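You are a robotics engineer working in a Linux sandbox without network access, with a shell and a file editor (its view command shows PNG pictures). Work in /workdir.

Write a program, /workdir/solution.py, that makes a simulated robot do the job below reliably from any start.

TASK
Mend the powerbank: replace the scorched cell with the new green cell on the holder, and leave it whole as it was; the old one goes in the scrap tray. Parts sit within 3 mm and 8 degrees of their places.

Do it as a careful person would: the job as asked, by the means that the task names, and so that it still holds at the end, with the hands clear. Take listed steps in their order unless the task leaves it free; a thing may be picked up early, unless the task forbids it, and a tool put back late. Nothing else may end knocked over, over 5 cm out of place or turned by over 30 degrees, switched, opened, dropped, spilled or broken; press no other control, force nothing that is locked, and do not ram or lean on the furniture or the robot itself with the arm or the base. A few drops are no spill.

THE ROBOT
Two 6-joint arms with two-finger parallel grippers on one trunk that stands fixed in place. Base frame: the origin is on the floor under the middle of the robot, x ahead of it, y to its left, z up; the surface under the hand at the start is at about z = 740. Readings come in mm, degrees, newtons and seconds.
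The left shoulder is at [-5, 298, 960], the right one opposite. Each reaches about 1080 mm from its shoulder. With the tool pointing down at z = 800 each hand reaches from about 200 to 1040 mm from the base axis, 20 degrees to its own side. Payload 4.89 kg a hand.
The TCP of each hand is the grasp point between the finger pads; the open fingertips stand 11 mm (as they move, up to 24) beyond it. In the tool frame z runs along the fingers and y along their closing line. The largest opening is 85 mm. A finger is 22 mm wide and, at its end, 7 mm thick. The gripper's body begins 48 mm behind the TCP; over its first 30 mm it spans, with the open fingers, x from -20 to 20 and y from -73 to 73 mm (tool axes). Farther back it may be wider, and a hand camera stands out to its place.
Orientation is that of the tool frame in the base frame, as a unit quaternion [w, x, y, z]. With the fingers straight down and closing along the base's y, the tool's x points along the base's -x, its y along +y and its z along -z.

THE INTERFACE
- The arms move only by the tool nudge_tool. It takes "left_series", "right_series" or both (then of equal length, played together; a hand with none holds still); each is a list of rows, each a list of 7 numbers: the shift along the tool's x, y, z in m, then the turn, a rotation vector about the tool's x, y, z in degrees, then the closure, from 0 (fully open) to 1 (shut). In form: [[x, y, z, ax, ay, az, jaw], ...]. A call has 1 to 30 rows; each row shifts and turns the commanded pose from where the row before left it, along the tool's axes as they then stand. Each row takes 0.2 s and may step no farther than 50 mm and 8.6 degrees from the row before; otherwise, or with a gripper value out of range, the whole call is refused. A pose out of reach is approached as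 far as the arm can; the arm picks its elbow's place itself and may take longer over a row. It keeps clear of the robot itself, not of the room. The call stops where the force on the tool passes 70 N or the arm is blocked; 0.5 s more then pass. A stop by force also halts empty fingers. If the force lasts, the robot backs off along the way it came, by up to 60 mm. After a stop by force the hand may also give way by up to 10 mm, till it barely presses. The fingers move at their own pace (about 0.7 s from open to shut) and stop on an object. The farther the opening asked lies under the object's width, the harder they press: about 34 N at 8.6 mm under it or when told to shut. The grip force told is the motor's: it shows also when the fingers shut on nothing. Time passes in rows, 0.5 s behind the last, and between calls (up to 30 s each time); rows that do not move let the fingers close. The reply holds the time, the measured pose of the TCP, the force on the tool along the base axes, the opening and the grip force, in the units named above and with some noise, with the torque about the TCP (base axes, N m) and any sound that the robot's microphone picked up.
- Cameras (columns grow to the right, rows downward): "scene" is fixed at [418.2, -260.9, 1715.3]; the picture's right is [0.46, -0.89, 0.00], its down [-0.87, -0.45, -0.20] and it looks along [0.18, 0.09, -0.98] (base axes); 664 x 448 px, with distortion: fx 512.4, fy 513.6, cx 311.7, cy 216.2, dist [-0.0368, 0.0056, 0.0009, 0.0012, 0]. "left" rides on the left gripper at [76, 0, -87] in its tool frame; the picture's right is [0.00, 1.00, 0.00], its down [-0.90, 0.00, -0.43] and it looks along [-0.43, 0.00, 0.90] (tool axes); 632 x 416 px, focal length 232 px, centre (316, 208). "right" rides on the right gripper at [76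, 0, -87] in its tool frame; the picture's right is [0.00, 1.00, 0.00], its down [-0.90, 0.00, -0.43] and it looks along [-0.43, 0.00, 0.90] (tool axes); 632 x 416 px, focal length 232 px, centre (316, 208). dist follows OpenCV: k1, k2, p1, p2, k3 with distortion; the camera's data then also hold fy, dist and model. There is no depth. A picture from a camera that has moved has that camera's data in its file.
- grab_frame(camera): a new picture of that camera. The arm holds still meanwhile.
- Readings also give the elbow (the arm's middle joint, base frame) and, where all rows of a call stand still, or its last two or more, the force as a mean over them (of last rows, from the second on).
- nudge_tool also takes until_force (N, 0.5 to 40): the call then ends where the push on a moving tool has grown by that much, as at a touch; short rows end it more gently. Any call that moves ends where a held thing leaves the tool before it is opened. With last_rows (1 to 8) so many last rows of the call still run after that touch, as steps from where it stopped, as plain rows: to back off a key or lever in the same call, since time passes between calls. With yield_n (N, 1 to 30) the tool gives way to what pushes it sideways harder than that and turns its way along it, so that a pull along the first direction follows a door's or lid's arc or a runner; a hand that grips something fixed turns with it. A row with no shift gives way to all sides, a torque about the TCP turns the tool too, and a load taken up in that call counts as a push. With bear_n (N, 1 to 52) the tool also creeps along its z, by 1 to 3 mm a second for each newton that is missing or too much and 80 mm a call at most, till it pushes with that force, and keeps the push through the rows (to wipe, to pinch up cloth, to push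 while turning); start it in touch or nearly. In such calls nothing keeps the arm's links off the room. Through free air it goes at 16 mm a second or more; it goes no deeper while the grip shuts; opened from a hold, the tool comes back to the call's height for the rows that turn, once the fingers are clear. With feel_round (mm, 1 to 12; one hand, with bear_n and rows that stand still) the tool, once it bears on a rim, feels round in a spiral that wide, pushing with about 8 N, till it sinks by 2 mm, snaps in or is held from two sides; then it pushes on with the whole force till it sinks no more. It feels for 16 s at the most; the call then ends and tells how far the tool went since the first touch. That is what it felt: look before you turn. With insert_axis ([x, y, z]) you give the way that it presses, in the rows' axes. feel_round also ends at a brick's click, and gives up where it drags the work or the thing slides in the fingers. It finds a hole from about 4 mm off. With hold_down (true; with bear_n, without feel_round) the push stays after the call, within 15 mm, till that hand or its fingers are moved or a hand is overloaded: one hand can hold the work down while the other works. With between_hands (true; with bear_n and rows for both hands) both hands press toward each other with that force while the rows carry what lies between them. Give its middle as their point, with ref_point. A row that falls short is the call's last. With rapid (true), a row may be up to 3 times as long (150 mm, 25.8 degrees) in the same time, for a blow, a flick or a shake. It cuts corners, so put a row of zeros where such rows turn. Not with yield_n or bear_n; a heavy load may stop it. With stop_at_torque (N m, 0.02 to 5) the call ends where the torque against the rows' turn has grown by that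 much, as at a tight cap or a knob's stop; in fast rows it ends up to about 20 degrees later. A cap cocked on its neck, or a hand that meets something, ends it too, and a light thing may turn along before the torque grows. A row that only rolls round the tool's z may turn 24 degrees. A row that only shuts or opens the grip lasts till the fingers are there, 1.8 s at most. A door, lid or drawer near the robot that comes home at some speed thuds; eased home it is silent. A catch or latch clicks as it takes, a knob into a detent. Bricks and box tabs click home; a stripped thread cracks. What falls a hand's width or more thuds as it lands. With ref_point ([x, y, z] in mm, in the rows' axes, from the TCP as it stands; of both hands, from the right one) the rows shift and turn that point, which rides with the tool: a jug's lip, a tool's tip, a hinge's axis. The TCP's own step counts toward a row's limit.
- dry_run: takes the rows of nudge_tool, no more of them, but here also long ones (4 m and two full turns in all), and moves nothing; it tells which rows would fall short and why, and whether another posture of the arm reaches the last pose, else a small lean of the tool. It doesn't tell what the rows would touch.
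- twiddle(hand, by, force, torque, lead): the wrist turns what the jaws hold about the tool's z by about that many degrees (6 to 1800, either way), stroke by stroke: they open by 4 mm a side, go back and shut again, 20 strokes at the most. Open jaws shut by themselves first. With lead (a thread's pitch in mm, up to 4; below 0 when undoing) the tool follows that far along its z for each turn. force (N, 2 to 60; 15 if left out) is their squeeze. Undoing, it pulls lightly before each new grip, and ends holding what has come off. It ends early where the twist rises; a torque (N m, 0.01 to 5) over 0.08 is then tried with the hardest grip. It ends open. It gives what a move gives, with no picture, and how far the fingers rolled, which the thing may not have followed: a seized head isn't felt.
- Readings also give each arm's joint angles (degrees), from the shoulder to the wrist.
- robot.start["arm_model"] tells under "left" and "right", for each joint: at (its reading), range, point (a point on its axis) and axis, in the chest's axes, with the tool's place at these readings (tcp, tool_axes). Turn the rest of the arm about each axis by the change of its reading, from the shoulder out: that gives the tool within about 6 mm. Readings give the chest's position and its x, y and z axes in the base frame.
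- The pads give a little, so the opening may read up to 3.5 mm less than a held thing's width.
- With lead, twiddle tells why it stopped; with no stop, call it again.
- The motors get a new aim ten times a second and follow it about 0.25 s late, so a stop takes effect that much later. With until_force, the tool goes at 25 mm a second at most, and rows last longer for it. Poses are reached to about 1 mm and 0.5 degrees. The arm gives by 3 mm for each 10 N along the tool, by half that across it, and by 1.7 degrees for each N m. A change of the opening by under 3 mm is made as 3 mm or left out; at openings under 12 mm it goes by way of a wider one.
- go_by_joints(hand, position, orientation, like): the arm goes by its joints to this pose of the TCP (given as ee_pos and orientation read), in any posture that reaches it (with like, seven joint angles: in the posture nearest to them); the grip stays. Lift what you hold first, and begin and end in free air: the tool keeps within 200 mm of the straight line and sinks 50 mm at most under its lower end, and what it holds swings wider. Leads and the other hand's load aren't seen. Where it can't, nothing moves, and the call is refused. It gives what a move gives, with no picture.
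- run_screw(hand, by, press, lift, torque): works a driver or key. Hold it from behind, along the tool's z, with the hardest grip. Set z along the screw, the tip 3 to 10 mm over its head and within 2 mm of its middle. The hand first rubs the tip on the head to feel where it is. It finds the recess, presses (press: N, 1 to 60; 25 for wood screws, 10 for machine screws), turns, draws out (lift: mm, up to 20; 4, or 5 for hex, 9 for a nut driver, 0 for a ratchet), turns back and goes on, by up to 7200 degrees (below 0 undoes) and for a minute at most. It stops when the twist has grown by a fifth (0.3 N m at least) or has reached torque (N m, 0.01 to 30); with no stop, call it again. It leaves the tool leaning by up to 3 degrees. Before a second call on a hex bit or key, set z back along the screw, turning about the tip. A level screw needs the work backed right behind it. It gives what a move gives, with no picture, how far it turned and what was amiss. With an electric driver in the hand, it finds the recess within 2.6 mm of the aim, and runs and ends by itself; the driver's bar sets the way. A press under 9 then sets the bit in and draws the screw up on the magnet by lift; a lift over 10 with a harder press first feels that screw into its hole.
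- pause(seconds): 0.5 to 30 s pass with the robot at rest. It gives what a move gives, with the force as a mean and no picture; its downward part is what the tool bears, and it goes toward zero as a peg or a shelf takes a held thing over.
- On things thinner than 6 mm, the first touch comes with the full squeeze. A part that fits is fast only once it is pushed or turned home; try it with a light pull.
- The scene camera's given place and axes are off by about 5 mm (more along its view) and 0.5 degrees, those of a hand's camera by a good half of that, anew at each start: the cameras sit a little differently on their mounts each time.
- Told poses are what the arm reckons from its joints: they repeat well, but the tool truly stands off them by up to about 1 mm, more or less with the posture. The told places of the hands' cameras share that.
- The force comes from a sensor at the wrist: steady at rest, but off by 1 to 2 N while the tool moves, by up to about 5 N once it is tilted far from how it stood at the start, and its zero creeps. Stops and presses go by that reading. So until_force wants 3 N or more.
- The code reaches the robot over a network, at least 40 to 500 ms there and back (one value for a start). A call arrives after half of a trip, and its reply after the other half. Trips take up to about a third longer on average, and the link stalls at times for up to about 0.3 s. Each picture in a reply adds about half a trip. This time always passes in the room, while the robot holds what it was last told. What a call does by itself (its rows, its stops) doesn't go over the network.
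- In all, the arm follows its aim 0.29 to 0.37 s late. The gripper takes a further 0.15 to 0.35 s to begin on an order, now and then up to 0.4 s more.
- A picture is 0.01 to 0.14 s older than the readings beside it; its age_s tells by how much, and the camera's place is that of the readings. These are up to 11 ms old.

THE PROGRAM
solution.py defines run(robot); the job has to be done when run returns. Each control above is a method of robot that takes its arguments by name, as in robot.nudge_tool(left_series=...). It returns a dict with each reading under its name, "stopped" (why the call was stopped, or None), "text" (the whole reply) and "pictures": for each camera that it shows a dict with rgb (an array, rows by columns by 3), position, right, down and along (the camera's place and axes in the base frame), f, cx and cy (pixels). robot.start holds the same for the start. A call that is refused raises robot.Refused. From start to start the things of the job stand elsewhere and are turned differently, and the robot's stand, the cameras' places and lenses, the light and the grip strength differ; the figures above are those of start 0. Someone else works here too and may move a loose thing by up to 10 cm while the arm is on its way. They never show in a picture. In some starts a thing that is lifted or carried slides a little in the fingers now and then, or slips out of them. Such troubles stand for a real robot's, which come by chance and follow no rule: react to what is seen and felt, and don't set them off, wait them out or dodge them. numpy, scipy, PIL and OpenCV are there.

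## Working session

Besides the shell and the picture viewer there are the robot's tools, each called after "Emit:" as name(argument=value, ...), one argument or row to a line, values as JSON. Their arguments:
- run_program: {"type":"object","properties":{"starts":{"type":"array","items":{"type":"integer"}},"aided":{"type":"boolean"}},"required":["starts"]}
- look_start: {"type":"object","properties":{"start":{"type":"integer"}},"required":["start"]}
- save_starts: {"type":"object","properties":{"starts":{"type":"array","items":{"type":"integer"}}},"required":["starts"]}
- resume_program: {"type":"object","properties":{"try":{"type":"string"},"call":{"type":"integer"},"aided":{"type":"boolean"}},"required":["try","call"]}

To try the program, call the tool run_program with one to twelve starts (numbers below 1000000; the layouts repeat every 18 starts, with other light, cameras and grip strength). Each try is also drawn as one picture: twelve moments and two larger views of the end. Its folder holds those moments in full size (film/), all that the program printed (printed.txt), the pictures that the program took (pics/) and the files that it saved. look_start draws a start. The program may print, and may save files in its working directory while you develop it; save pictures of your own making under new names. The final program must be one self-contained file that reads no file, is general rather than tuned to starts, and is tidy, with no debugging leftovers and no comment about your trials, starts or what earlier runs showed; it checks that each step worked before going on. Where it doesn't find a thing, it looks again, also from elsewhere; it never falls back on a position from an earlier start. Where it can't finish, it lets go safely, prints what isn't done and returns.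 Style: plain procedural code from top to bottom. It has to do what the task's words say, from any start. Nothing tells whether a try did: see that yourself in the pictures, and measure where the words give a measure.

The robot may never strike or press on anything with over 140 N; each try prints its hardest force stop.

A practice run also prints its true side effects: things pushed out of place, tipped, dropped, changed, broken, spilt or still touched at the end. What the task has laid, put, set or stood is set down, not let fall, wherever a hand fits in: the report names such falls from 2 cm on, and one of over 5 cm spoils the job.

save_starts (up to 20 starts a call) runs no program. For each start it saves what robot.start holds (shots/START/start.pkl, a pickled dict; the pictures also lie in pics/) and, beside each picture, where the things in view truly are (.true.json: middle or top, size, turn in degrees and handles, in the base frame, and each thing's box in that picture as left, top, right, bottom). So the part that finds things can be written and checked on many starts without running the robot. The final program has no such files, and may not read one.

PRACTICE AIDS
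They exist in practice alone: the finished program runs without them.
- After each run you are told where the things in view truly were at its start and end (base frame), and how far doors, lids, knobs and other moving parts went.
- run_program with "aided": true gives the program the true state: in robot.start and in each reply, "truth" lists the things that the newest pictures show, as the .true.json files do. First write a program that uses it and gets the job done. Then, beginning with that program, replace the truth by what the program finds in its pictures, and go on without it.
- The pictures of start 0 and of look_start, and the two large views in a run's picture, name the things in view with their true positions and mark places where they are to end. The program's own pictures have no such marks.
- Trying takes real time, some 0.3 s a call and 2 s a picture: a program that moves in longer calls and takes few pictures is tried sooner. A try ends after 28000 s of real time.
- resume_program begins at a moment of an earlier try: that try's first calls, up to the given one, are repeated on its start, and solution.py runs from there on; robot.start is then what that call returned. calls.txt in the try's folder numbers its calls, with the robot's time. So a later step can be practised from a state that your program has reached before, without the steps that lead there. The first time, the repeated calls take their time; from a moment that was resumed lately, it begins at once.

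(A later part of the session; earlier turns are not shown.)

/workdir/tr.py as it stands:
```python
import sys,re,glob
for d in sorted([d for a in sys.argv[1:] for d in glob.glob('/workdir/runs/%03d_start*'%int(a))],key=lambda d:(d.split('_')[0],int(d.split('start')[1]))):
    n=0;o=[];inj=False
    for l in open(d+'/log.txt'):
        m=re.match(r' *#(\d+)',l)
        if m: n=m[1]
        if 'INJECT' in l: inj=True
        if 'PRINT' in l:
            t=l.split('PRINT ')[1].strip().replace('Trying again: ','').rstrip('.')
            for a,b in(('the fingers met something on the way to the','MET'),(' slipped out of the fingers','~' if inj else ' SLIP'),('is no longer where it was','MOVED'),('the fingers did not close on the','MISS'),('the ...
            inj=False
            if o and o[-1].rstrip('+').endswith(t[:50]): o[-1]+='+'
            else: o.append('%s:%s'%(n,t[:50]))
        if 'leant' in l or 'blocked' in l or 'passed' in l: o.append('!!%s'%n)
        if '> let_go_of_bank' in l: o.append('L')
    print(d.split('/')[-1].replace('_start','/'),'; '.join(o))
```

Emit:
run_program(
  starts=[48,49,50,51,52,53],
  aided=true,
)

```text
start 48: the program ran to its end; ended at 317 s after 223 calls; force stops 0; side effects: none; picture: runs/024_start48/film.png
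truly, at the start (base frame, mm): powerbank middle [651.0, -98.0, 755.0], turned -154.0 degrees; green cell middle [656.0, -388.0, 749.0], turned -163.0 degrees; powerbank lid middle [635.0, -105.0, 758.0], turned -154.0 degrees; scrap tray top [771.0, -301.0, 743.0], turned -91.0 degrees; holder middle [641.0, -289.0, 747.0], turned -86.0 degrees; scrap tray middle [771.0, -301.0, 754.0], turned 89.0 degrees; black charger box middle [655.0, 140.0, 753.0], turned -96.0 degrees; brown mailer right inner wall middle [665.0, 241.0, 741.0], turned to 0.0 degrees (shut 90.0, open 0.0); brown mailer right wall top middle [665.0, 275.0, 741.0], turned to 0.0 degrees (shut 90.0, open 0.0); brown mailer right front ear middle [576.0, 319.0, 741.0], turned to -0.0 degrees (shut 90.0, open 0.0); orange cable box middle [775.0, 140.0, 749.0], turned -96.0 degrees; brown mailer right outer wall middle [665.0, 310.0, 741.0], turned to -0.0 degrees (shut 90.0, open 0.0); brown mailer right back ear middle [754.0, 319.0, 741.0], turned to -0.0 degrees (shut 90.0, open 0.0)
truly, at the end (base frame, mm): powerbank middle [650.0, -97.0, 755.0], turned -154.0 degrees; powerbank lid middle [635.0, -105.0, 758.0], turned -154.0 degrees; scorched cell middle [769.0, -298.0, 753.0], turned -136.0 degrees; scrap tray top [771.0, -301.0, 743.0], turned -91.0 degrees; holder middle [641.0, -289.0, 747.0], turned -86.0 degrees; scrap tray middle [771.0, -301.0, 754.0], turned 89.0 degrees; brown mailer right front ear middle [576.0, 319.0, 741.0], turned to -0.0 degrees (shut 90.0, open 0.0); black charger box middle [655.0, 140.0, 753.0], turned -96.0 degrees; brown mailer right inner wall middle [665.0, 241.0, 741.0], turned to 0.0 degrees (shut 90.0, open 0.0); powerbank leaflet middle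 [983.0, -106.0, 873.0], turned -85.0 degrees; brown mailer right wall top middle [665.0, 275.0, 741.0], turned to 0.0 degrees (shut 90.0, open 0.0); brown mailer right outer wall middle [665.0, 310.0, 741.0], turned to -0.0 degrees (shut 90.0, open 0.0); orange cable box middle [775.0, 140.0, 749.0], turned -96.0 degrees; brown mailer front wall middle [575.0, 440.0, 741.0], turned to 0.0 degrees (shut 90.0, open 0.0); brown mailer middle [665.0, 440.0, 741.0], turned -90.0 degrees; brown mailer right back ear middle [754.0, 319.0, 741.0], turned to -0.0 degrees (shut 90.0, open 0.0)
truly, parts that move: brown mailer right inner wall turns from 90 (shut) to 0 (open) degrees: 0 at the start, 0 to 0 on the way, 0 at the end; brown mailer right wall top turns from 90 (shut) to 0 (open) degrees: 0 at the start, 0 to 0 on the way, 0 at the end; brown mailer right front ear turns from 90 (shut) to 0 (open) degrees: -0 at the start, -0 to -0 on the way, -0 at the end; brown mailer right outer wall turns from 90 (shut) to 0 (open) degrees: -0 at the start, -0 to -0 on the way, -0 at the end; brown mailer right back ear turns from 90 (shut) to 0 (open) degrees: -0 at the start, -0 to -0 on the way, -0 at the end; brown mailer front wall turns from 90 (shut) to 0 (open) degrees: 0 at the start, 0 to 0 on the way, 0 at the end; brown mailer left front ear turns from 90 (shut) to 0 (open) degrees: -0 at the start, -0 to -0 on the way, -0 at the end; brown mailer right lid wing turns from 90 (shut) to 0 (open) degrees: 0 at the start, 0 to 0 on the way, 0 at the end
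[222] The powerbank is mended.

start 49: the program ran to its end; ended at 370 s after 255 calls; force stops 0; side effects: none; picture: runs/024_start49/film.png
truly, at the start (base frame, mm): powerbank middle [799.0, -94.0, 755.0], turned -111.0 degrees; green cell middle [730.0, -280.0, 749.0], turned -91.0 degrees; powerbank lid middle [793.0, -110.0, 758.0], turned -111.0 degrees; scrap tray top [626.0, -117.0, 743.0], turned 61.0 degrees; holder middle [624.0, -381.0, 747.0], turned -57.0 degrees; scrap tray middle [626.0, -117.0, 754.0], turned -119.0 degrees; black charger box middle [655.0, 140.0, 753.0], turned -96.0 degrees; brown mailer right inner wall middle [665.0, 241.0, 741.0], turned to 0.0 degrees (shut 90.0, open 0.0); brown mailer right wall top middle [665.0, 275.0, 741.0], turned to 0.0 degrees (shut 90.0, open 0.0); brown mailer right front ear middle [576.0, 319.0, 741.0], turned to -0.0 degrees (shut 90.0, open 0.0); brown mailer right outer wall middle [665.0, 310.0, 741.0], turned to -0.0 degrees (shut 90.0, open 0.0); orange cable box middle [775.0, 140.0, 749.0], turned -96.0 degrees; powerbank leaflet middle [1054.0, -231.0, 873.0], turned -94.0 degrees; brown mailer right back ear middle [754.0, 319.0, 741.0], turned to -0.0 degrees (shut 90.0, open 0.0)
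truly, at the end (base frame, mm): powerbank middle [799.0, -94.0, 755.0], turned -111.0 degrees; powerbank lid middle [793.0, -110.0, 758.0], turned -111.0 degrees; scorched cell middle [625.0, -118.0, 753.0], turned -119.0 degrees; scrap tray top [626.0, -117.0, 743.0], turned 61.0 degrees; scrap tray middle [626.0, -117.0, 754.0], turned -119.0 degrees; powerbank leaflet middle [1054.0, -231.0, 873.0], turned -94.0 degrees; orange cable box middle [775.0, 140.0, 749.0], turned -96.0 degrees; black charger box middle [655.0, 140.0, 753.0], turned -96.0 degrees; holder middle [624.0, -381.0, 747.0], turned -57.0 degrees
truly, parts that move: brown mailer right inner wall turns from 90 (shut) to 0 (open) degrees: 0 at the start, 0 to 0 on the way, 0 at the end; brown mailer right wall top turns from 90 (shut) to 0 (open) degrees: 0 at the start, 0 to 0 on the way, 0 at the end; brown mailer right front ear turns from 90 (shut) to 0 (open) degrees: -0 at the start, -0 to -0 on the way, -0 at the end; brown mailer right outer wall turns from 90 (shut) to 0 (open) degrees: -0 at the start, -0 to -0 on the way, -0 at the end; brown mailer right back ear turns from 90 (shut) to 0 (open) degrees: -0 at the start, -0 to -0 on the way, -0 at the end; brown mailer front wall turns from 90 (shut) to 0 (open) degrees: 0 at the start, 0 to 0 on the way, 0 at the end; brown mailer left front ear turns from 90 (shut) to 0 (open) degrees: -0 at the start, -0 to -0 on the way, -0 at the end; brown mailer right lid wing turns from 90 (shut) to 0 (open) degrees: 0 at the start, 0 to 0 on the way, 0 at the end
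[254] The powerbank is mended.

start 50: the program ran to its end; ended at 276 s after 191 calls; force stops 0; side effects: none; picture: runs/024_start50/film.png
truly, at the start (base frame, mm): powerbank middle [591.0, -86.0, 755.0], turned -128.0 degrees; green cell middle [547.0, -286.0, 749.0], turned 58.0 degrees; powerbank lid middle [580.0, -99.0, 758.0], turned -128.0 degrees; scrap tray top [771.0, -131.0, 743.0], turned 16.0 degrees; black charger box middle [605.0, 140.0, 753.0], turned -96.0 degrees; orange cable box middle [725.0, 140.0, 749.0], turned -96.0 degrees; brown mailer right inner wall middle [615.0, 241.0, 741.0], turned to 0.0 degrees (shut 90.0, open 0.0); brown mailer right wall top middle [615.0, 275.0, 741.0], turned to 0.0 degrees (shut 90.0, open 0.0); holder middle [663.0, -342.0, 747.0], turned -84.0 degrees; brown mailer right outer wall middle [615.0, 310.0, 741.0], turned to -0.0 degrees (shut 90.0, open 0.0); brown mailer right front ear middle [526.0, 319.0, 741.0], turned to -0.0 degrees (shut 90.0, open 0.0); scrap tray middle [771.0, -131.0, 754.0], turned -164.0 degrees; brown mailer right back ear middle [704.0, 319.0, 741.0], turned to -0.0 degrees (shut 90.0, open 0.0); brown mailer right lid wing middle [795.0, 330.0, 741.0], turned to 0.0 degrees (shut 90.0, open 0.0)
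truly, at the end (base frame, mm): powerbank middle [591.0, -85.0, 755.0], turned -128.0 degrees; powerbank lid middle [580.0, -99.0, 758.0], turned -127.0 degrees; scorched cell middle [771.0, -132.0, 753.0], turned -119.0 degrees; scrap tray top [771.0, -131.0, 743.0], turned 16.0 degrees; scrap tray middle [771.0, -131.0, 754.0], turned -164.0 degrees; holder middle [663.0, -342.0, 747.0], turned -84.0 degrees; black charger box middle [605.0, 140.0, 753.0], turned -96.0 degrees; brown mailer right inner wall middle [615.0, 241.0, 741.0], turned to 0.0 degrees (shut 90.0, open 0.0); orange cable box middle [725.0, 140.0, 749.0], turned -96.0 degrees; powerbank leaflet middle [987.0, -281.0, 873.0], turned -91.0 degrees; brown mailer right lid wing middle [795.0, 330.0, 741.0], turned to 0.0 degrees (shut 90.0, open 0.0)
truly, parts that move: brown mailer right inner wall turns from 90 (shut) to 0 (open) degrees: 0 at the start, 0 to 0 on the way, 0 at the end; brown mailer right wall top turns from 90 (shut) to 0 (open) degrees: 0 at the start, 0 to 0 on the way, 0 at the end; brown mailer right outer wall turns from 90 (shut) to 0 (open) degrees: -0 at the start, -0 to -0 on the way, -0 at the end; brown mailer right front ear turns from 90 (shut) to 0 (open) degrees: -0 at the start, -0 to -0 on the way, -0 at the end; brown mailer right back ear turns from 90 (shut) to 0 (open) degrees: -0 at the start, -0 to -0 on the way, -0 at the end; brown mailer right lid wing turns from 90 (shut) to 0 (open) degrees: 0 at the start, 0 to 0 on the way, 0 at the end; brown mailer front wall turns from 90 (shut) to 0 (open) degrees: 0 at the start, 0 to 0 on the way, 0 at the end; brown mailer back wall turns from 90 (shut) to 0 (open) degrees: -0 at the start, -0 to -0 on the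 way, -0 at the end
[190] The powerbank is mended.

start 51: the program ran to its end; ended at 258 s after 187 calls; force stops 0; side effects: none; picture: runs/024_start51/film.png
truly, at the start (base frame, mm): powerbank middle [534.0, -103.0, 755.0], turned -114.0 degrees; green cell middle [434.0, -43.0, 749.0], turned 61.0 degrees; powerbank lid middle [527.0, -118.0, 758.0], turned -114.0 degrees; scrap tray top [535.0, -256.0, 743.0], turned 90.0 degrees; scrap tray middle [535.0, -256.0, 754.0], turned -90.0 degrees; orange cable box middle [525.0, 140.0, 749.0], turned -96.0 degrees; black charger box middle [405.0, 140.0, 753.0], turned -96.0 degrees; powerbank leaflet middle [780.0, -180.0, 873.0], turned -77.0 degrees; brown mailer right inner wall middle [415.0, 241.0, 741.0], turned to 0.0 degrees (shut 90.0, open 0.0); brown mailer right back ear middle [504.0, 319.0, 741.0], turned to -0.0 degrees (shut 90.0, open 0.0); brown mailer right wall top middle [415.0, 275.0, 741.0], turned to 0.0 degrees (shut 90.0, open 0.0); brown mailer right lid wing middle [595.0, 330.0, 741.0], turned to 0.0 degrees (shut 90.0, open 0.0); holder middle [365.0, -234.0, 747.0], turned -123.0 degrees; brown mailer right outer wall middle [415.0, 310.0, 741.0], turned to -0.0 degrees (shut 90.0, open 0.0); brown mailer back wall middle [506.0, 440.0, 741.0], turned to -0.0 degrees (shut 90.0, open 0.0); brown mailer lid middle [594.0, 440.0, 741.0], turned to -0.0 degrees (shut 90.0, open 0.0)
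truly, at the end (base frame, mm): powerbank middle [534.0, -104.0, 755.0], turned -114.0 degrees; powerbank lid middle [527.0, -119.0, 758.0], turned -114.0 degrees; scorched cell middle [536.0, -257.0, 753.0], turned -135.0 degrees; scrap tray top [535.0, -256.0, 743.0], turned 90.0 degrees; scrap tray middle [535.0, -256.0, 754.0], turned -90.0 degrees; powerbank leaflet middle [780.0, -180.0, 873.0], turned -77.0 degrees; holder middle [365.0, -234.0, 747.0], turned -123.0 degrees; black charger box middle [405.0, 140.0, 753.0], turned -96.0 degrees; orange cable box middle [525.0, 140.0, 749.0], turned -96.0 degrees; brown mailer right lid wing middle [595.0, 330.0, 741.0], turned to 0.0 degrees (shut 90.0, open 0.0); mailer leaflet middle [839.0, 440.0, 873.0], turned -90.0 degrees
truly, parts that move: brown mailer right inner wall turns from 90 (shut) to 0 (open) degrees: 0 at the start, 0 to 0 on the way, 0 at the end; brown mailer right back ear turns from 90 (shut) to 0 (open) degrees: -0 at the start, -0 to -0 on the way, -0 at the end; brown mailer right wall top turns from 90 (shut) to 0 (open) degrees: 0 at the start, 0 to 0 on the way, 0 at the end; brown mailer right lid wing turns from 90 (shut) to 0 (open) degrees: 0 at the start, 0 to 0 on the way, 0 at the end; brown mailer right outer wall turns from 90 (shut) to 0 (open) degrees: -0 at the start, -0 to -0 on the way, -0 at the end; brown mailer back wall turns from 90 (shut) to 0 (open) degrees: -0 at the start, -0 to -0 on the way, -0 at the end; brown mailer lid turns from 90 (shut) to 0 (open) degrees: -0 at the start, -0 to -0 on the way, -0 at the end
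[186] The powerbank is mended.

start 52: the program ran to its end; ended at 343 s after 223 calls; force stops 0; side effects: none; picture: runs/024_start52/film.png
truly, at the start (base frame, mm): powerbank middle [710.0, -166.0, 755.0], turned -109.0 degrees; green cell middle [715.0, -414.0, 749.0], turned -144.0 degrees; powerbank lid middle [704.0, -182.0, 758.0], turned -109.0 degrees; scrap tray top [513.0, -226.0, 743.0], turned 149.0 degrees; orange cable box middle [675.0, 40.0, 749.0], turned -96.0 degrees; black charger box middle [555.0, 40.0, 753.0], turned -96.0 degrees; brown mailer right inner wall middle [565.0, 141.0, 741.0], turned to 0.0 degrees (shut 90.0, open 0.0); brown mailer right wall top middle [565.0, 175.0, 741.0], turned to 0.0 degrees (shut 90.0, open 0.0); brown mailer right back ear middle [654.0, 219.0, 741.0], turned to -0.0 degrees (shut 90.0, open 0.0); brown mailer right outer wall middle [565.0, 210.0, 741.0], turned to -0.0 degrees (shut 90.0, open 0.0); holder middle [488.0, -428.0, 747.0], turned -108.0 degrees; brown mailer right lid wing middle [745.0, 230.0, 741.0], turned to 0.0 degrees (shut 90.0, open 0.0); brown mailer right front ear middle [476.0, 219.0, 741.0], turned to -0.0 degrees (shut 90.0, open 0.0); scrap tray middle [513.0, -226.0, 754.0], turned -31.0 degrees; brown mailer back wall middle [656.0, 340.0, 741.0], turned to -0.0 degrees (shut 90.0, open 0.0); brown mailer middle [565.0, 340.0, 741.0], turned -90.0 degrees
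truly, at the end (base frame, mm): powerbank middle [709.0, -166.0, 755.0], turned -109.0 degrees; powerbank lid middle [704.0, -182.0, 758.0], turned -109.0 degrees; scorched cell middle [514.0, -226.0, 753.0], turned -121.0 degrees; scrap tray top [513.0, -226.0, 743.0], turned 149.0 degrees; powerbank leaflet middle [874.0, -295.0, 873.0], turned -90.0 degrees; brown mailer right front ear middle [476.0, 219.0, 741.0], turned to -0.0 degrees (shut 90.0, open 0.0); scrap tray middle [513.0, -226.0, 754.0], turned -31.0 degrees; brown mailer right outer wall middle [565.0, 210.0, 741.0], turned to -0.0 degrees (shut 90.0, open 0.0); brown mailer right wall top middle [565.0, 175.0, 741.0], turned to 0.0 degrees (shut 90.0, open 0.0); brown mailer front wall middle [475.0, 340.0, 741.0], turned to 0.0 degrees (shut 90.0, open 0.0); brown mailer right inner wall middle [565.0, 141.0, 741.0], turned to 0.0 degrees (shut 90.0, open 0.0); orange cable box middle [675.0, 40.0, 749.0], turned -96.0 degrees; brown mailer middle [565.0, 340.0, 741.0], turned -90.0 degrees; brown mailer right back ear middle [654.0, 219.0, 741.0], turned to -0.0 degrees (shut 90.0, open 0.0); black charger box middle [555.0, 40.0, 753.0], turned -96.0 degrees; brown mailer back wall middle [656.0, 340.0, 741.0], turned to -0.0 degrees (shut 90.0, open 0.0)
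truly, parts that move: brown mailer right inner wall turns from 90 (shut) to 0 (open) degrees: 0 at the start, 0 to 0 on the way, 0 at the end; brown mailer right wall top turns from 90 (shut) to 0 (open) degrees: 0 at the start, 0 to 0 on the way, 0 at the end; brown mailer right back ear turns from 90 (shut) to 0 (open) degrees: -0 at the start, -0 to -0 on the way, -0 at the end; brown mailer right outer wall turns from 90 (shut) to 0 (open) degrees: -0 at the start, -0 to -0 on the way, -0 at the end; brown mailer right lid wing turns from 90 (shut) to 0 (open) degrees: 0 at the start, 0 to 0 on the way, 0 at the end; brown mailer right front ear turns from 90 (shut) to 0 (open) degrees: -0 at the start, -0 to -0 on the way, -0 at the end; brown mailer back wall turns from 90 (shut) to 0 (open) degrees: -0 at the start, -0 to -0 on the way, -0 at the end; brown mailer front wall turns from 90 (shut) to 0 (open) degrees: 0 at the start, 0 to 0 on the way, 0 at the end
[222] The powerbank is mended.

start 53: the program ran to its end; ended at 281 s after 187 calls; force stops 0; side effects: none; picture: runs/024_start53/film.png
truly, at the start (base frame, mm): powerbank middle [551.0, -159.0, 755.0], turned -79.0 degrees; green cell middle [615.0, -446.0, 749.0], turned -145.0 degrees; powerbank lid middle [554.0, -175.0, 758.0], turned -79.0 degrees; scrap tray top [725.0, -200.0, 743.0], turned 161.0 degrees; black charger box middle [605.0, 140.0, 753.0], turned -96.0 degrees; holder middle [534.0, -317.0, 747.0], turned -94.0 degrees; orange cable box middle [725.0, 140.0, 749.0], turned -96.0 degrees; brown mailer right inner wall middle [615.0, 241.0, 741.0], turned to 0.0 degrees (shut 90.0, open 0.0); brown mailer right wall top middle [615.0, 275.0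, 741.0], turned to 0.0 degrees (shut 90.0, open 0.0); brown mailer right outer wall middle [615.0, 310.0, 741.0], turned to -0.0 degrees (shut 90.0, open 0.0); brown mailer right front ear middle [526.0, 319.0, 741.0], turned to -0.0 degrees (shut 90.0, open 0.0); brown mailer right back ear middle [704.0, 319.0, 741.0], turned to -0.0 degrees (shut 90.0, open 0.0); scrap tray middle [725.0, -200.0, 754.0], turned -19.0 degrees; brown mailer right lid wing middle [795.0, 330.0, 741.0], turned to 0.0 degrees (shut 90.0, open 0.0)
truly, at the end (base frame, mm): powerbank middle [551.0, -159.0, 755.0], turned -80.0 degrees; powerbank lid middle [554.0, -176.0, 758.0], turned -79.0 degrees; scorched cell middle [726.0, -201.0, 753.0], turned -65.0 degrees; scrap tray top [725.0, -200.0, 743.0], turned 161.0 degrees; holder middle [534.0, -317.0, 747.0], turned -94.0 degrees; scrap tray middle [725.0, -200.0, 754.0], turned -19.0 degrees; brown mailer right front ear middle [526.0, 319.0, 741.0], turned to -0.0 degrees (shut 90.0, open 0.0); black charger box middle [605.0, 140.0, 753.0], turned -96.0 degrees; brown mailer right inner wall middle [615.0, 241.0, 741.0], turned to 0.0 degrees (shut 90.0, open 0.0); brown mailer right wall top middle [615.0, 275.0, 741.0], turned to 0.0 degrees (shut 90.0, open 0.0); brown mailer right outer wall middle [615.0, 310.0, 741.0], turned to -0.0 degrees (shut 90.0, open 0.0); brown mailer front wall middle [525.0, 440.0, 741.0], turned to 0.0 degrees (shut 90.0, open 0.0); brown mailer right back ear middle [704.0, 319.0, 741.0], turned to -0.0 degrees (shut 90.0, open 0.0); brown mailer middle [615.0, 440.0, 741.0], turned -90.0 degrees; orange cable box middle [725.0, 140.0, 749.0], turned -96.0 degrees; brown mailer back wall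 middle [706.0, 440.0, 741.0], turned to -0.0 degrees (shut 90.0, open 0.0)
truly, parts that move: brown mailer right inner wall turns from 90 (shut) to 0 (open) degrees: 0 at the start, 0 to 0 on the way, 0 at the end; brown mailer right wall top turns from 90 (shut) to 0 (open) degrees: 0 at the start, 0 to 0 on the way, 0 at the end; brown mailer right outer wall turns from 90 (shut) to 0 (open) degrees: -0 at the start, -0 to -0 on the way, -0 at the end; brown mailer right front ear turns from 90 (shut) to 0 (open) degrees: -0 at the start, -0 to -0 on the way, -0 at the end; brown mailer right back ear turns from 90 (shut) to 0 (open) degrees: -0 at the start, -0 to -0 on the way, -0 at the end; brown mailer right lid wing turns from 90 (shut) to 0 (open) degrees: 0 at the start, 0 to 0 on the way, 0 at the end; brown mailer front wall turns from 90 (shut) to 0 (open) degrees: 0 at the start, 0 to 0 on the way, 0 at the end; brown mailer back wall turns from 90 (shut) to 0 (open) degrees: -0 at the start, -0 to -0 on the way, -0 at the end
[186] The powerbank is mended.
```

```bash
cd /workdir && python3 tr.py 024; python3 sm.py 024
```

```text
024/48 L; L; 222:OK; L
024/49 L; 167:clamp is not home in its seat; L; 254:OK; L
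024/50 L; L; 190:OK; L
024/51 L; L; 186:OK; L
024/52 L; L; 222:OK; L
024/53 L; L; 186:OK; L
024/48 OK re0 new@32.8 cla@37.5 F5 lid@29.7 F4 | he:new 0.67 si:old 0.73 si:new 0.74 si:good 0.75 | mv 0.5
024/49 OK re1 new@33.2 cla@38.9 cla@33.8 F7 lid@30.8 F8 | he:new 0.51 si:good 0.71 si:old 0.71 st:new 0.72 | mv 0.9
024/50 OK re0 new@33.2 cla@39.0 F5 lid@30.5 F3 | he:new 0.61 si:old 0.69 st:new 0.76 si:new 0.78 | mv 0.9
024/51 OK re0 new@33.4 cla@37.7 F5 lid@29.9 F4 | he:new 0.54 si:new 0.71 si:old 0.73 si:good 0.74 | mv 0.6
024/52 OK re0 new@33.3 cla@37.2 F4 lid@39.9 F5 | he:new 0.59 si:old 0.66 st:new 0.76 si:good 0.77 | mv 0.7
024/53 OK re0 new@32.0 cla@35.1 F4 lid@30.8 F7 | he:new 0.61 si:good 0.75 lo:old 0.76 si:old 0.77 | mv 0.4
```

```bash
cd /workdir && ./build.sh final && wc -l solution.py && ls && cat build.sh && sed -n 1,330p solution.py
```

```text
1530 solution.py
1530 solution.py
bak
bias.py
bias2.py
br.py
build.sh
cols.py
cov.py
dev
ed.py
gp.py
lg.sh
lint.py
mont.py
ortho.py
ov.sh
pics
runs
sh.py
shots
sm.py
solution.py
src
start0
summ.py
t1.py
t2.py
t3.py
t4.py
t5.py
t6.py
t7.py
t8.py
tr.py
view
zs.py
#!/bin/sh
cd /workdir; cat src/*.py > solution.py
[ "$1" = final ] || cat dev/post.py $1 >> solution.py
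python3 lint.py; python3 -c "import solution" && wc -l solution.py
"""Mend the powerbank.

The left hand holds the bank by its display block. The right hand takes off the lid and
the cell clamp, lays the scorched cell in the scrap tray, puts the new cell in with its
red end to the display, and presses the clamp and the lid home again.

Lengths are in mm and angles in degrees. A pose is a 4 x 4 matrix. The bank's own x runs
from the display to the far end of the lid; a cell's x runs away from its red end.
"""
from itertools import product

import cv2
import numpy as np
from scipy import ndimage
from scipy.spatial.transform import Rotation

TABLE = 740.0
ATTEMPTS = 10

state = {}


class Trouble(Exception):
    """A step did not work out."""


# ---------------------------------------------------------------- poses

def pose(x=0.0, y=0.0, z=0.0, yaw=0.0, pitch=0.0, roll=0.0):
    result = np.eye(4)
    result[:3, :3] = Rotation.from_euler("ZYX", [yaw, pitch, roll], degrees=True).as_matrix()
    result[:3, 3] = x, y, z
    return result


def inverse(frame):
    return np.linalg.inv(frame)


def apply(frame, points):
    return np.asarray(points, float) @ frame[:3, :3].T + frame[:3, 3]


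def wrap(angle):
    return (angle + 180.0) % 360.0 - 180.0


def yaw_of(frame):
    return np.degrees(np.arctan2(frame[1, 0], frame[0, 0]))


def heading_of(frame):
    """A frame's yaw, judged by its y, which holds however far it is pitched."""
    return yaw_of(frame @ pose(yaw=-90)) - 90


def lean_of(frame):
    """The angle between a frame's z and the vertical."""
    return np.degrees(np.arccos(np.clip(frame[2, 2], -1, 1)))


def distance(a, b):
    return np.linalg.norm(a[:3, 3] - b[:3, 3])


def turn_between(a, b):
    return Rotation.from_matrix(a[:3, :3].T @ b[:3, :3]).as_rotvec(degrees=True)


def at_height(frame, height):
    return pose(z=TABLE + height - frame[2, 3]) @ frame


def height_of(frame):
    return frame[2, 3] - TABLE


def on_table(frame):
    return pose(*frame[:2, 3], TABLE, yaw_of(frame))


DOWN = pose(roll=180)


# ---------------------------------------------------------------- shapes

def rounded(x0, x1, half_width, radius):
    """The outline of a rectangle with rounded corners, anticlockwise."""
    y = half_width - radius
    corners = [(x1 - radius, y), (x0 + radius, y), (x0 + radius, -y), (x1 - radius, -y)]
    arc = np.radians([0, 30, 60, 90] if radius else [0])
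    return [(cx + radius * np.cos(a + i * np.pi / 2), cy + radius * np.sin(a + i * np.pi / 2))
            for i, (cx, cy) in enumerate(corners) for a in arc]


def prism(outline, low, high, side, top, bottom=None, frame=np.eye(4)):
    """The faces of an upright prism, each as its corners and its colour."""
    under = apply(frame, [(x, y, low) for x, y in outline])
    over = apply(frame, [(x, y, high) for x, y in outline])
    walls = [(np.array([under[i - 1], under[i], over[i], over[i - 1]]), side)
             for i in range(len(outline))]
    return walls + [(over, top), (under[::-1], bottom)]


def shape(faces):
    """Faces, drawn in their order, with points along the edges between them."""
    normals = np.array([np.cross(c[1] - c[0], c[2] - c[1]) for c, _ in faces])
    owner = {(tuple(c[i - 1]), tuple(c[i])): k for k, (c, _) in enumerate(faces) for i in range(len(c))}
    points, tangents, inner, outer = [], [], [], []
    for (a, b), k in owner.items():
        edge = np.subtract(b, a)
        count = int(np.ceil(np.linalg.norm(edge) / 2.5)) if faces[k][1] else 0
        for i in range(count):
            points.append(a + edge * (i + 0.5) / count)
            tangents.append(edge / np.linalg.norm(edge))
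            inner.append(k)
            outer.append(owner[b, a])
    return {"corners": np.vstack([c for c, _ in faces]),
            "starts": np.cumsum([0] + [len(c) for c, _ in faces]),
            "colours": np.array([colour or 0 for _, colour in faces]), "normals": normals,
            "points": np.array(points), "tangents": np.array(tangents),
            "inner": np.array(inner), "outer": np.array(outer)}


def cell_faces(colour, frame=np.eye(4)):
    """A cell with its red band and its two metal ends."""
    angles = np.radians(np.arange(0, 360, 15))
    circle = np.column_stack([np.cos(angles), np.sin(angles)])
    pieces = [(9 * circle, -21.5, 32.5, colour, colour), (9 * circle, -32.5, -31.51, colour, None, colour),
              (9.1 * circle, -31.5, -21.5, RED, None),
              (6.7 * circle, 32.5, 32.7, None, METAL), (4.2 * circle, -33, -32.5, None, None, METAL)]
    return [face for piece in pieces for face in prism(*piece, frame=frame @ pose(pitch=90))]


MAT, BLUE, GREEN, RED, ORANGE, BROWN, WHITE, BLACK, METAL, SLEEVE, INSIDE = range(1, 12)

BLOCK_FACES = (prism(rounded(-64, -30, 30, 5), 0, 30, None, WHITE)
               + prism(rounded(-57, -37, 15, 1.5), 30, 30.2, None, BLACK))
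SHUT_LID_FACES = [(corners, colour if corners[:, 0].max() > -26 else None)
                  for corners, colour in prism(rounded(-30, 64, 30, 5), 6, 30, BLUE, BLUE)]
BASE_FACES = (prism(rounded(-30, 64, 30, 5), 0, 6, None, WHITE)
              + prism(rounded(-26, 60, 26, 0), 0, 6, None, INSIDE))
SHAPES = {
    "bank": shape(SHUT_LID_FACES + BLOCK_FACES),
    "open bank": shape(BASE_FACES + cell_faces(SLEEVE, pose(17, -14, 11.5))
                       + cell_faces(SLEEVE, pose(17, 14, 11.5)) + BLOCK_FACES),
    "case": shape(BASE_FACES + BLOCK_FACES),
    "lid": shape(prism(rounded(-47, 47, 30, 5), -12, 12, BLUE, BLUE, BLUE)),
    "clamp": shape(prism(rounded(-6, 6, 2.25, 0), -12, 7, ORANGE, ORANGE, ORANGE)
                   + prism(rounded(-8, 8, 26, 0), 6, 12, ORANGE, ORANGE, ORANGE)),
    "new cell": shape(cell_faces(GREEN)),
    "good cell": shape(cell_faces(GREEN)),
    "old cell": shape(cell_faces(BROWN)),
    "tray": shape(prism(rounded(-60, 60, 55, 10), 0, 28, RED, RED)),
}
MAIN_COLOUR = {"bank": BLUE, "open bank": BLACK, "lid": BLUE, "clamp": ORANGE, "tray": RED,
               "new cell": GREEN, "good cell": GREEN, "old cell": BROWN}
BANKS = ("bank", "open bank")
CELLS = ("new cell", "good cell", "old cell")
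SEATED = ("lid", "clamp") + CELLS

# The ways in which each thing can lie on the table.
RESTS = {"bank": [pose()], "open bank": [pose()], "tray": [pose()],
         "lid": [pose(z=12), pose(z=30, roll=90), pose(z=47, pitch=90)],
         "clamp": [pose(z=12), pose(z=10.9, roll=-37), pose(z=8, pitch=90), pose(z=12, roll=180)],
         **{name: [pose(z=9)] for name in CELLS}}


# ---------------------------------------------------------------- pictures

MAT_TINT = np.array([0.64, 1.0, 1.18])


def hue_saturation_value(rgb):
    return cv2.split(cv2.cvtColor(rgb.astype(np.float32), cv2.COLOR_RGB2HSV))


def closed(mask, size):
    disc = cv2.getStructuringElement(cv2.MORPH_ELLIPSE, (size, size))
    return cv2.morphologyEx(mask.astype(np.uint8), cv2.MORPH_CLOSE, disc) > 0


def opened(mask, size):
    return ~closed(~mask, size)


def hull_mask(size, places):
    hull = cv2.convexHull(np.round(places).astype(np.int32))
    return cv2.fillConvexPoly(np.zeros(size, np.uint8), hull, 1) > 0


def together_with(mask, extra):
    """A mask and those extra patches, such as sheen or shade, that are the lesser part of the same thing."""
    patches, count = ndimage.label(closed(mask | extra, 3))
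    shares = np.bincount(patches[mask], minlength=count + 1) / np.maximum(np.bincount(patches.ravel()), 1)
    return mask | (shares[patches] > 0.45)


def colour_masks(rgb):
    """Where each colour shows, once the camera's cast is taken out by the tint of the mat."""
    smooth = cv2.GaussianBlur(rgb, (0, 0), 0.7) + 1.0
    hue, saturation, value = hue_saturation_value(smooth)
    matlike = (hue > 175) & (hue < 211) & (saturation > 0.25) & (saturation < 0.68) & (value > 30)
    level = 90.0
    if matlike.sum() > 2000:
        tint = np.median(smooth[matlike] / smooth[matlike][:, 1:2], axis=0)
        hue, saturation, value = hue_saturation_value(smooth * MAT_TINT / tint)
        level = np.median(value[matlike])
    hue = (hue + 40) % 360 - 40

    def band(low, high, least_saturation, least_value):
        return (hue > low) & (hue <= high) & (saturation > least_saturation) & (value > least_value)

    mat = band(182, 209, 0.34, 12)
    blue_in_shade = opened(closed(band(213, 250, 0.5, 2) & (value < 16), 3), 7)
    blue = band(210, 240, 0.5, 12) | band(211, 232, 0.33, 1.1 * level) | blue_in_shade
    orange = together_with(band(12, 42, 0.68, 25) | band(12, 42, 0.35, 1.5 * level), band(0, 13, 0.6, 10))
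    whiteness = value * (1 - saturation)
    around = cv2.morphologyEx(whiteness, cv2.MORPH_CLOSE, np.ones((55, 55), np.uint8))
    framed = (whiteness < 0.72 * around) & (around > 0.9 * level)
    green = closed(band(115, 175, 0.3, 14), 5)
    white = (saturation < 0.25) & (value > 0.8 * level) & ~framed
    brown = together_with(closed(opened(band(12, 55, 0.22, 8) & ~band(12, 42, 0.74, 50), 3), 7), white)
    return {MAT: mat, BLUE: blue, GREEN: green, BROWN: brown, WHITE: white, ORANGE: closed(orange, 3),
            RED: closed(band(-25, 11, 0.42, 16), 3),
            BLACK: closed(opened(framed & ~mat & ~blue, 2), 15) & framed,
            METAL: saturation < 0.3, SLEEVE: green | brown, INSIDE: ~mat & ~white}


def make_view(picture):
    """A picture with its camera as a pose (x right, y down, z along) and its colour masks."""
    axes = np.column_stack([picture["right"], picture["down"], picture["along"]])
    camera = pose(*picture["position"])
    camera[:3, :3] = Rotation.from_matrix(axes).as_matrix()
    rgb = np.asarray(picture["rgb"], np.float32)
    return {"rgb": rgb, "masks": colour_masks(rgb), "told": camera, "camera": camera,
            "focal": picture["f"], "centre": np.array([picture["cx"], picture["cy"]]) - 0.5}


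def pixels(view, points):
    """Where points given in the camera's frame show in its picture."""
    return points[..., :2] / np.maximum(points[..., 2:], 1.0) * view["focal"] + view["centre"]


def project(view, points):
    return pixels(view, apply(inverse(view["camera"]), points))


def point_under(view, pixel, height):
    """The point at a height over the table that shows at a pixel."""
    camera = view["camera"]
    ray = camera[:3, :3] @ np.append((pixel - view["centre"]) / view["focal"], 1.0)
    return camera[:3, 3] + ray * (TABLE + height - camera[2, 3]) / min(ray[2], -1e-3)


def sample(image, places):
    places = np.clip(places, -1e4, 1e4).astype(np.float32)
    return cv2.remap(image.astype(np.float32), places[..., 0], places[..., 1], cv2.INTER_LINEAR)


def facing(model, relative):
    eye = inverse(relative)[:3, 3]
    return ((eye - model["corners"][model["starts"][:-1]]) * model["normals"]).sum(1) > 0


def draw(view, model, relative):
    """The colours that a shape would show at a pose relative to the camera."""
    canvas = np.zeros(view["rgb"].shape[:2], np.uint8)
    corners = np.clip(pixels(view, apply(relative, model["corners"])), -2e3, 2e3)
    corners = np.round(corners * 16).astype(np.int32)
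    for k in np.flatnonzero(model["colours"] * facing(model, relative)):
        cv2.fillConvexPoly(canvas, corners[model["starts"][k]:model["starts"][k + 1]],
                           int(model["colours"][k]), shift=4)
    return canvas


def silhouette(view, name, place):
    return hull_mask(view["rgb"].shape[:2], project(view, apply(place, SHAPES[name]["corners"])))


def outline(view, model, relative):
    """The points where a shape's colours end, with their pixels, outward normals and colours."""
    shown = model["colours"] * facing(model, relative)
    colours = shown[model["inner"]]
    keep = (colours > 0) & (colours != shown[model["outer"]])
    points, colours = model["points"][keep], colours[keep]
    places = pixels(view, apply(relative, points))
    along = pixels(view, apply(relative, points + 0.1 * model["tangents"][keep])) - places
    normals = along[:, ::-1] * [-1, 1] / (np.linalg.norm(along, axis=1, keepdims=True) + 1e-9)
    canvas = draw(view, model, relative)
    limit = np.array(canvas.shape[::-1]) - 1
    inside, outside = (np.clip(np.round(places + step * normals), 0, limit).astype(int) for step in (-2, 2))
    keep = ((canvas[inside[:, 1], inside[:, 0]] == colours) & (canvas[outside[:, 1], outside[:, 0]] != colours)
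            & (places > 4).all(1) & (places < limit - 4).all(1))
    return points[keep], places[keep], normals[keep], colours[keep]


def match_edges(view, model, relative, reach):
    """For each outline point, the nearest end of its colour across the outline, if there is one."""
    points, places, normals, colours = outline(view, model, relative)
    if not len(points):
        return points, places, normals
    steps = np.arange(-reach - 3, reach + 3.1, 0.5)
    lines = places[:, None] + steps[:, None] * normals[:, None]
    profile = np.zeros(lines.shape[:2])
    for colour in np.unique(colours):
        profile[colours == colour] = sample(view["masks"][colour], lines[colours == colour])
    fall = ndimage.correlate1d(profile, np.r_[np.ones(5), 0, -np.ones(5)] / 5, axis=1)[:, 6:-6]
    best = np.argmax(fall - 0.2 * np.abs(steps[6:-6]) / max(reach, 6), axis=1)
    found = fall[np.arange(len(best)), best] > 0.6
    offset = steps[6:-6][best]
    for _ in range(2):
        across = offset[:, None] + np.arange(-2.5, 2.6, 0.5)
        shades = sample(view["rgb"], places[:, None] + across[..., None] * normals[:, None])
        beyond = shades[:, -2:].mean(1, keepdims=True)
        contrast = shades[:, :2].mean(1, keepdims=True) - beyond
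        strength = (contrast ** 2).sum(2)
        share = np.clip(((shades - beyond) * contrast).sum(2) / (strength + 1e-6), 0, 1)
        offset = offset + np.where(strength[:, 0] > 200, 0.5 * share.sum(1) - 2.75, 0)
    return points[found], (places + offset[:, None] * normals)[found], normals[found]


def adjust(views, model, relatives, spread, reaches):
    """The unknowns that lay a shape's outline on the pictures' edges.

    relatives(unknowns) gives the shape's pose relative to each view's camera; spread tells
    how far from zero each unknown is likely to be.
    """
    spread = np.asarray(spread, float)
    scaled = np.zeros(len(spread))
```

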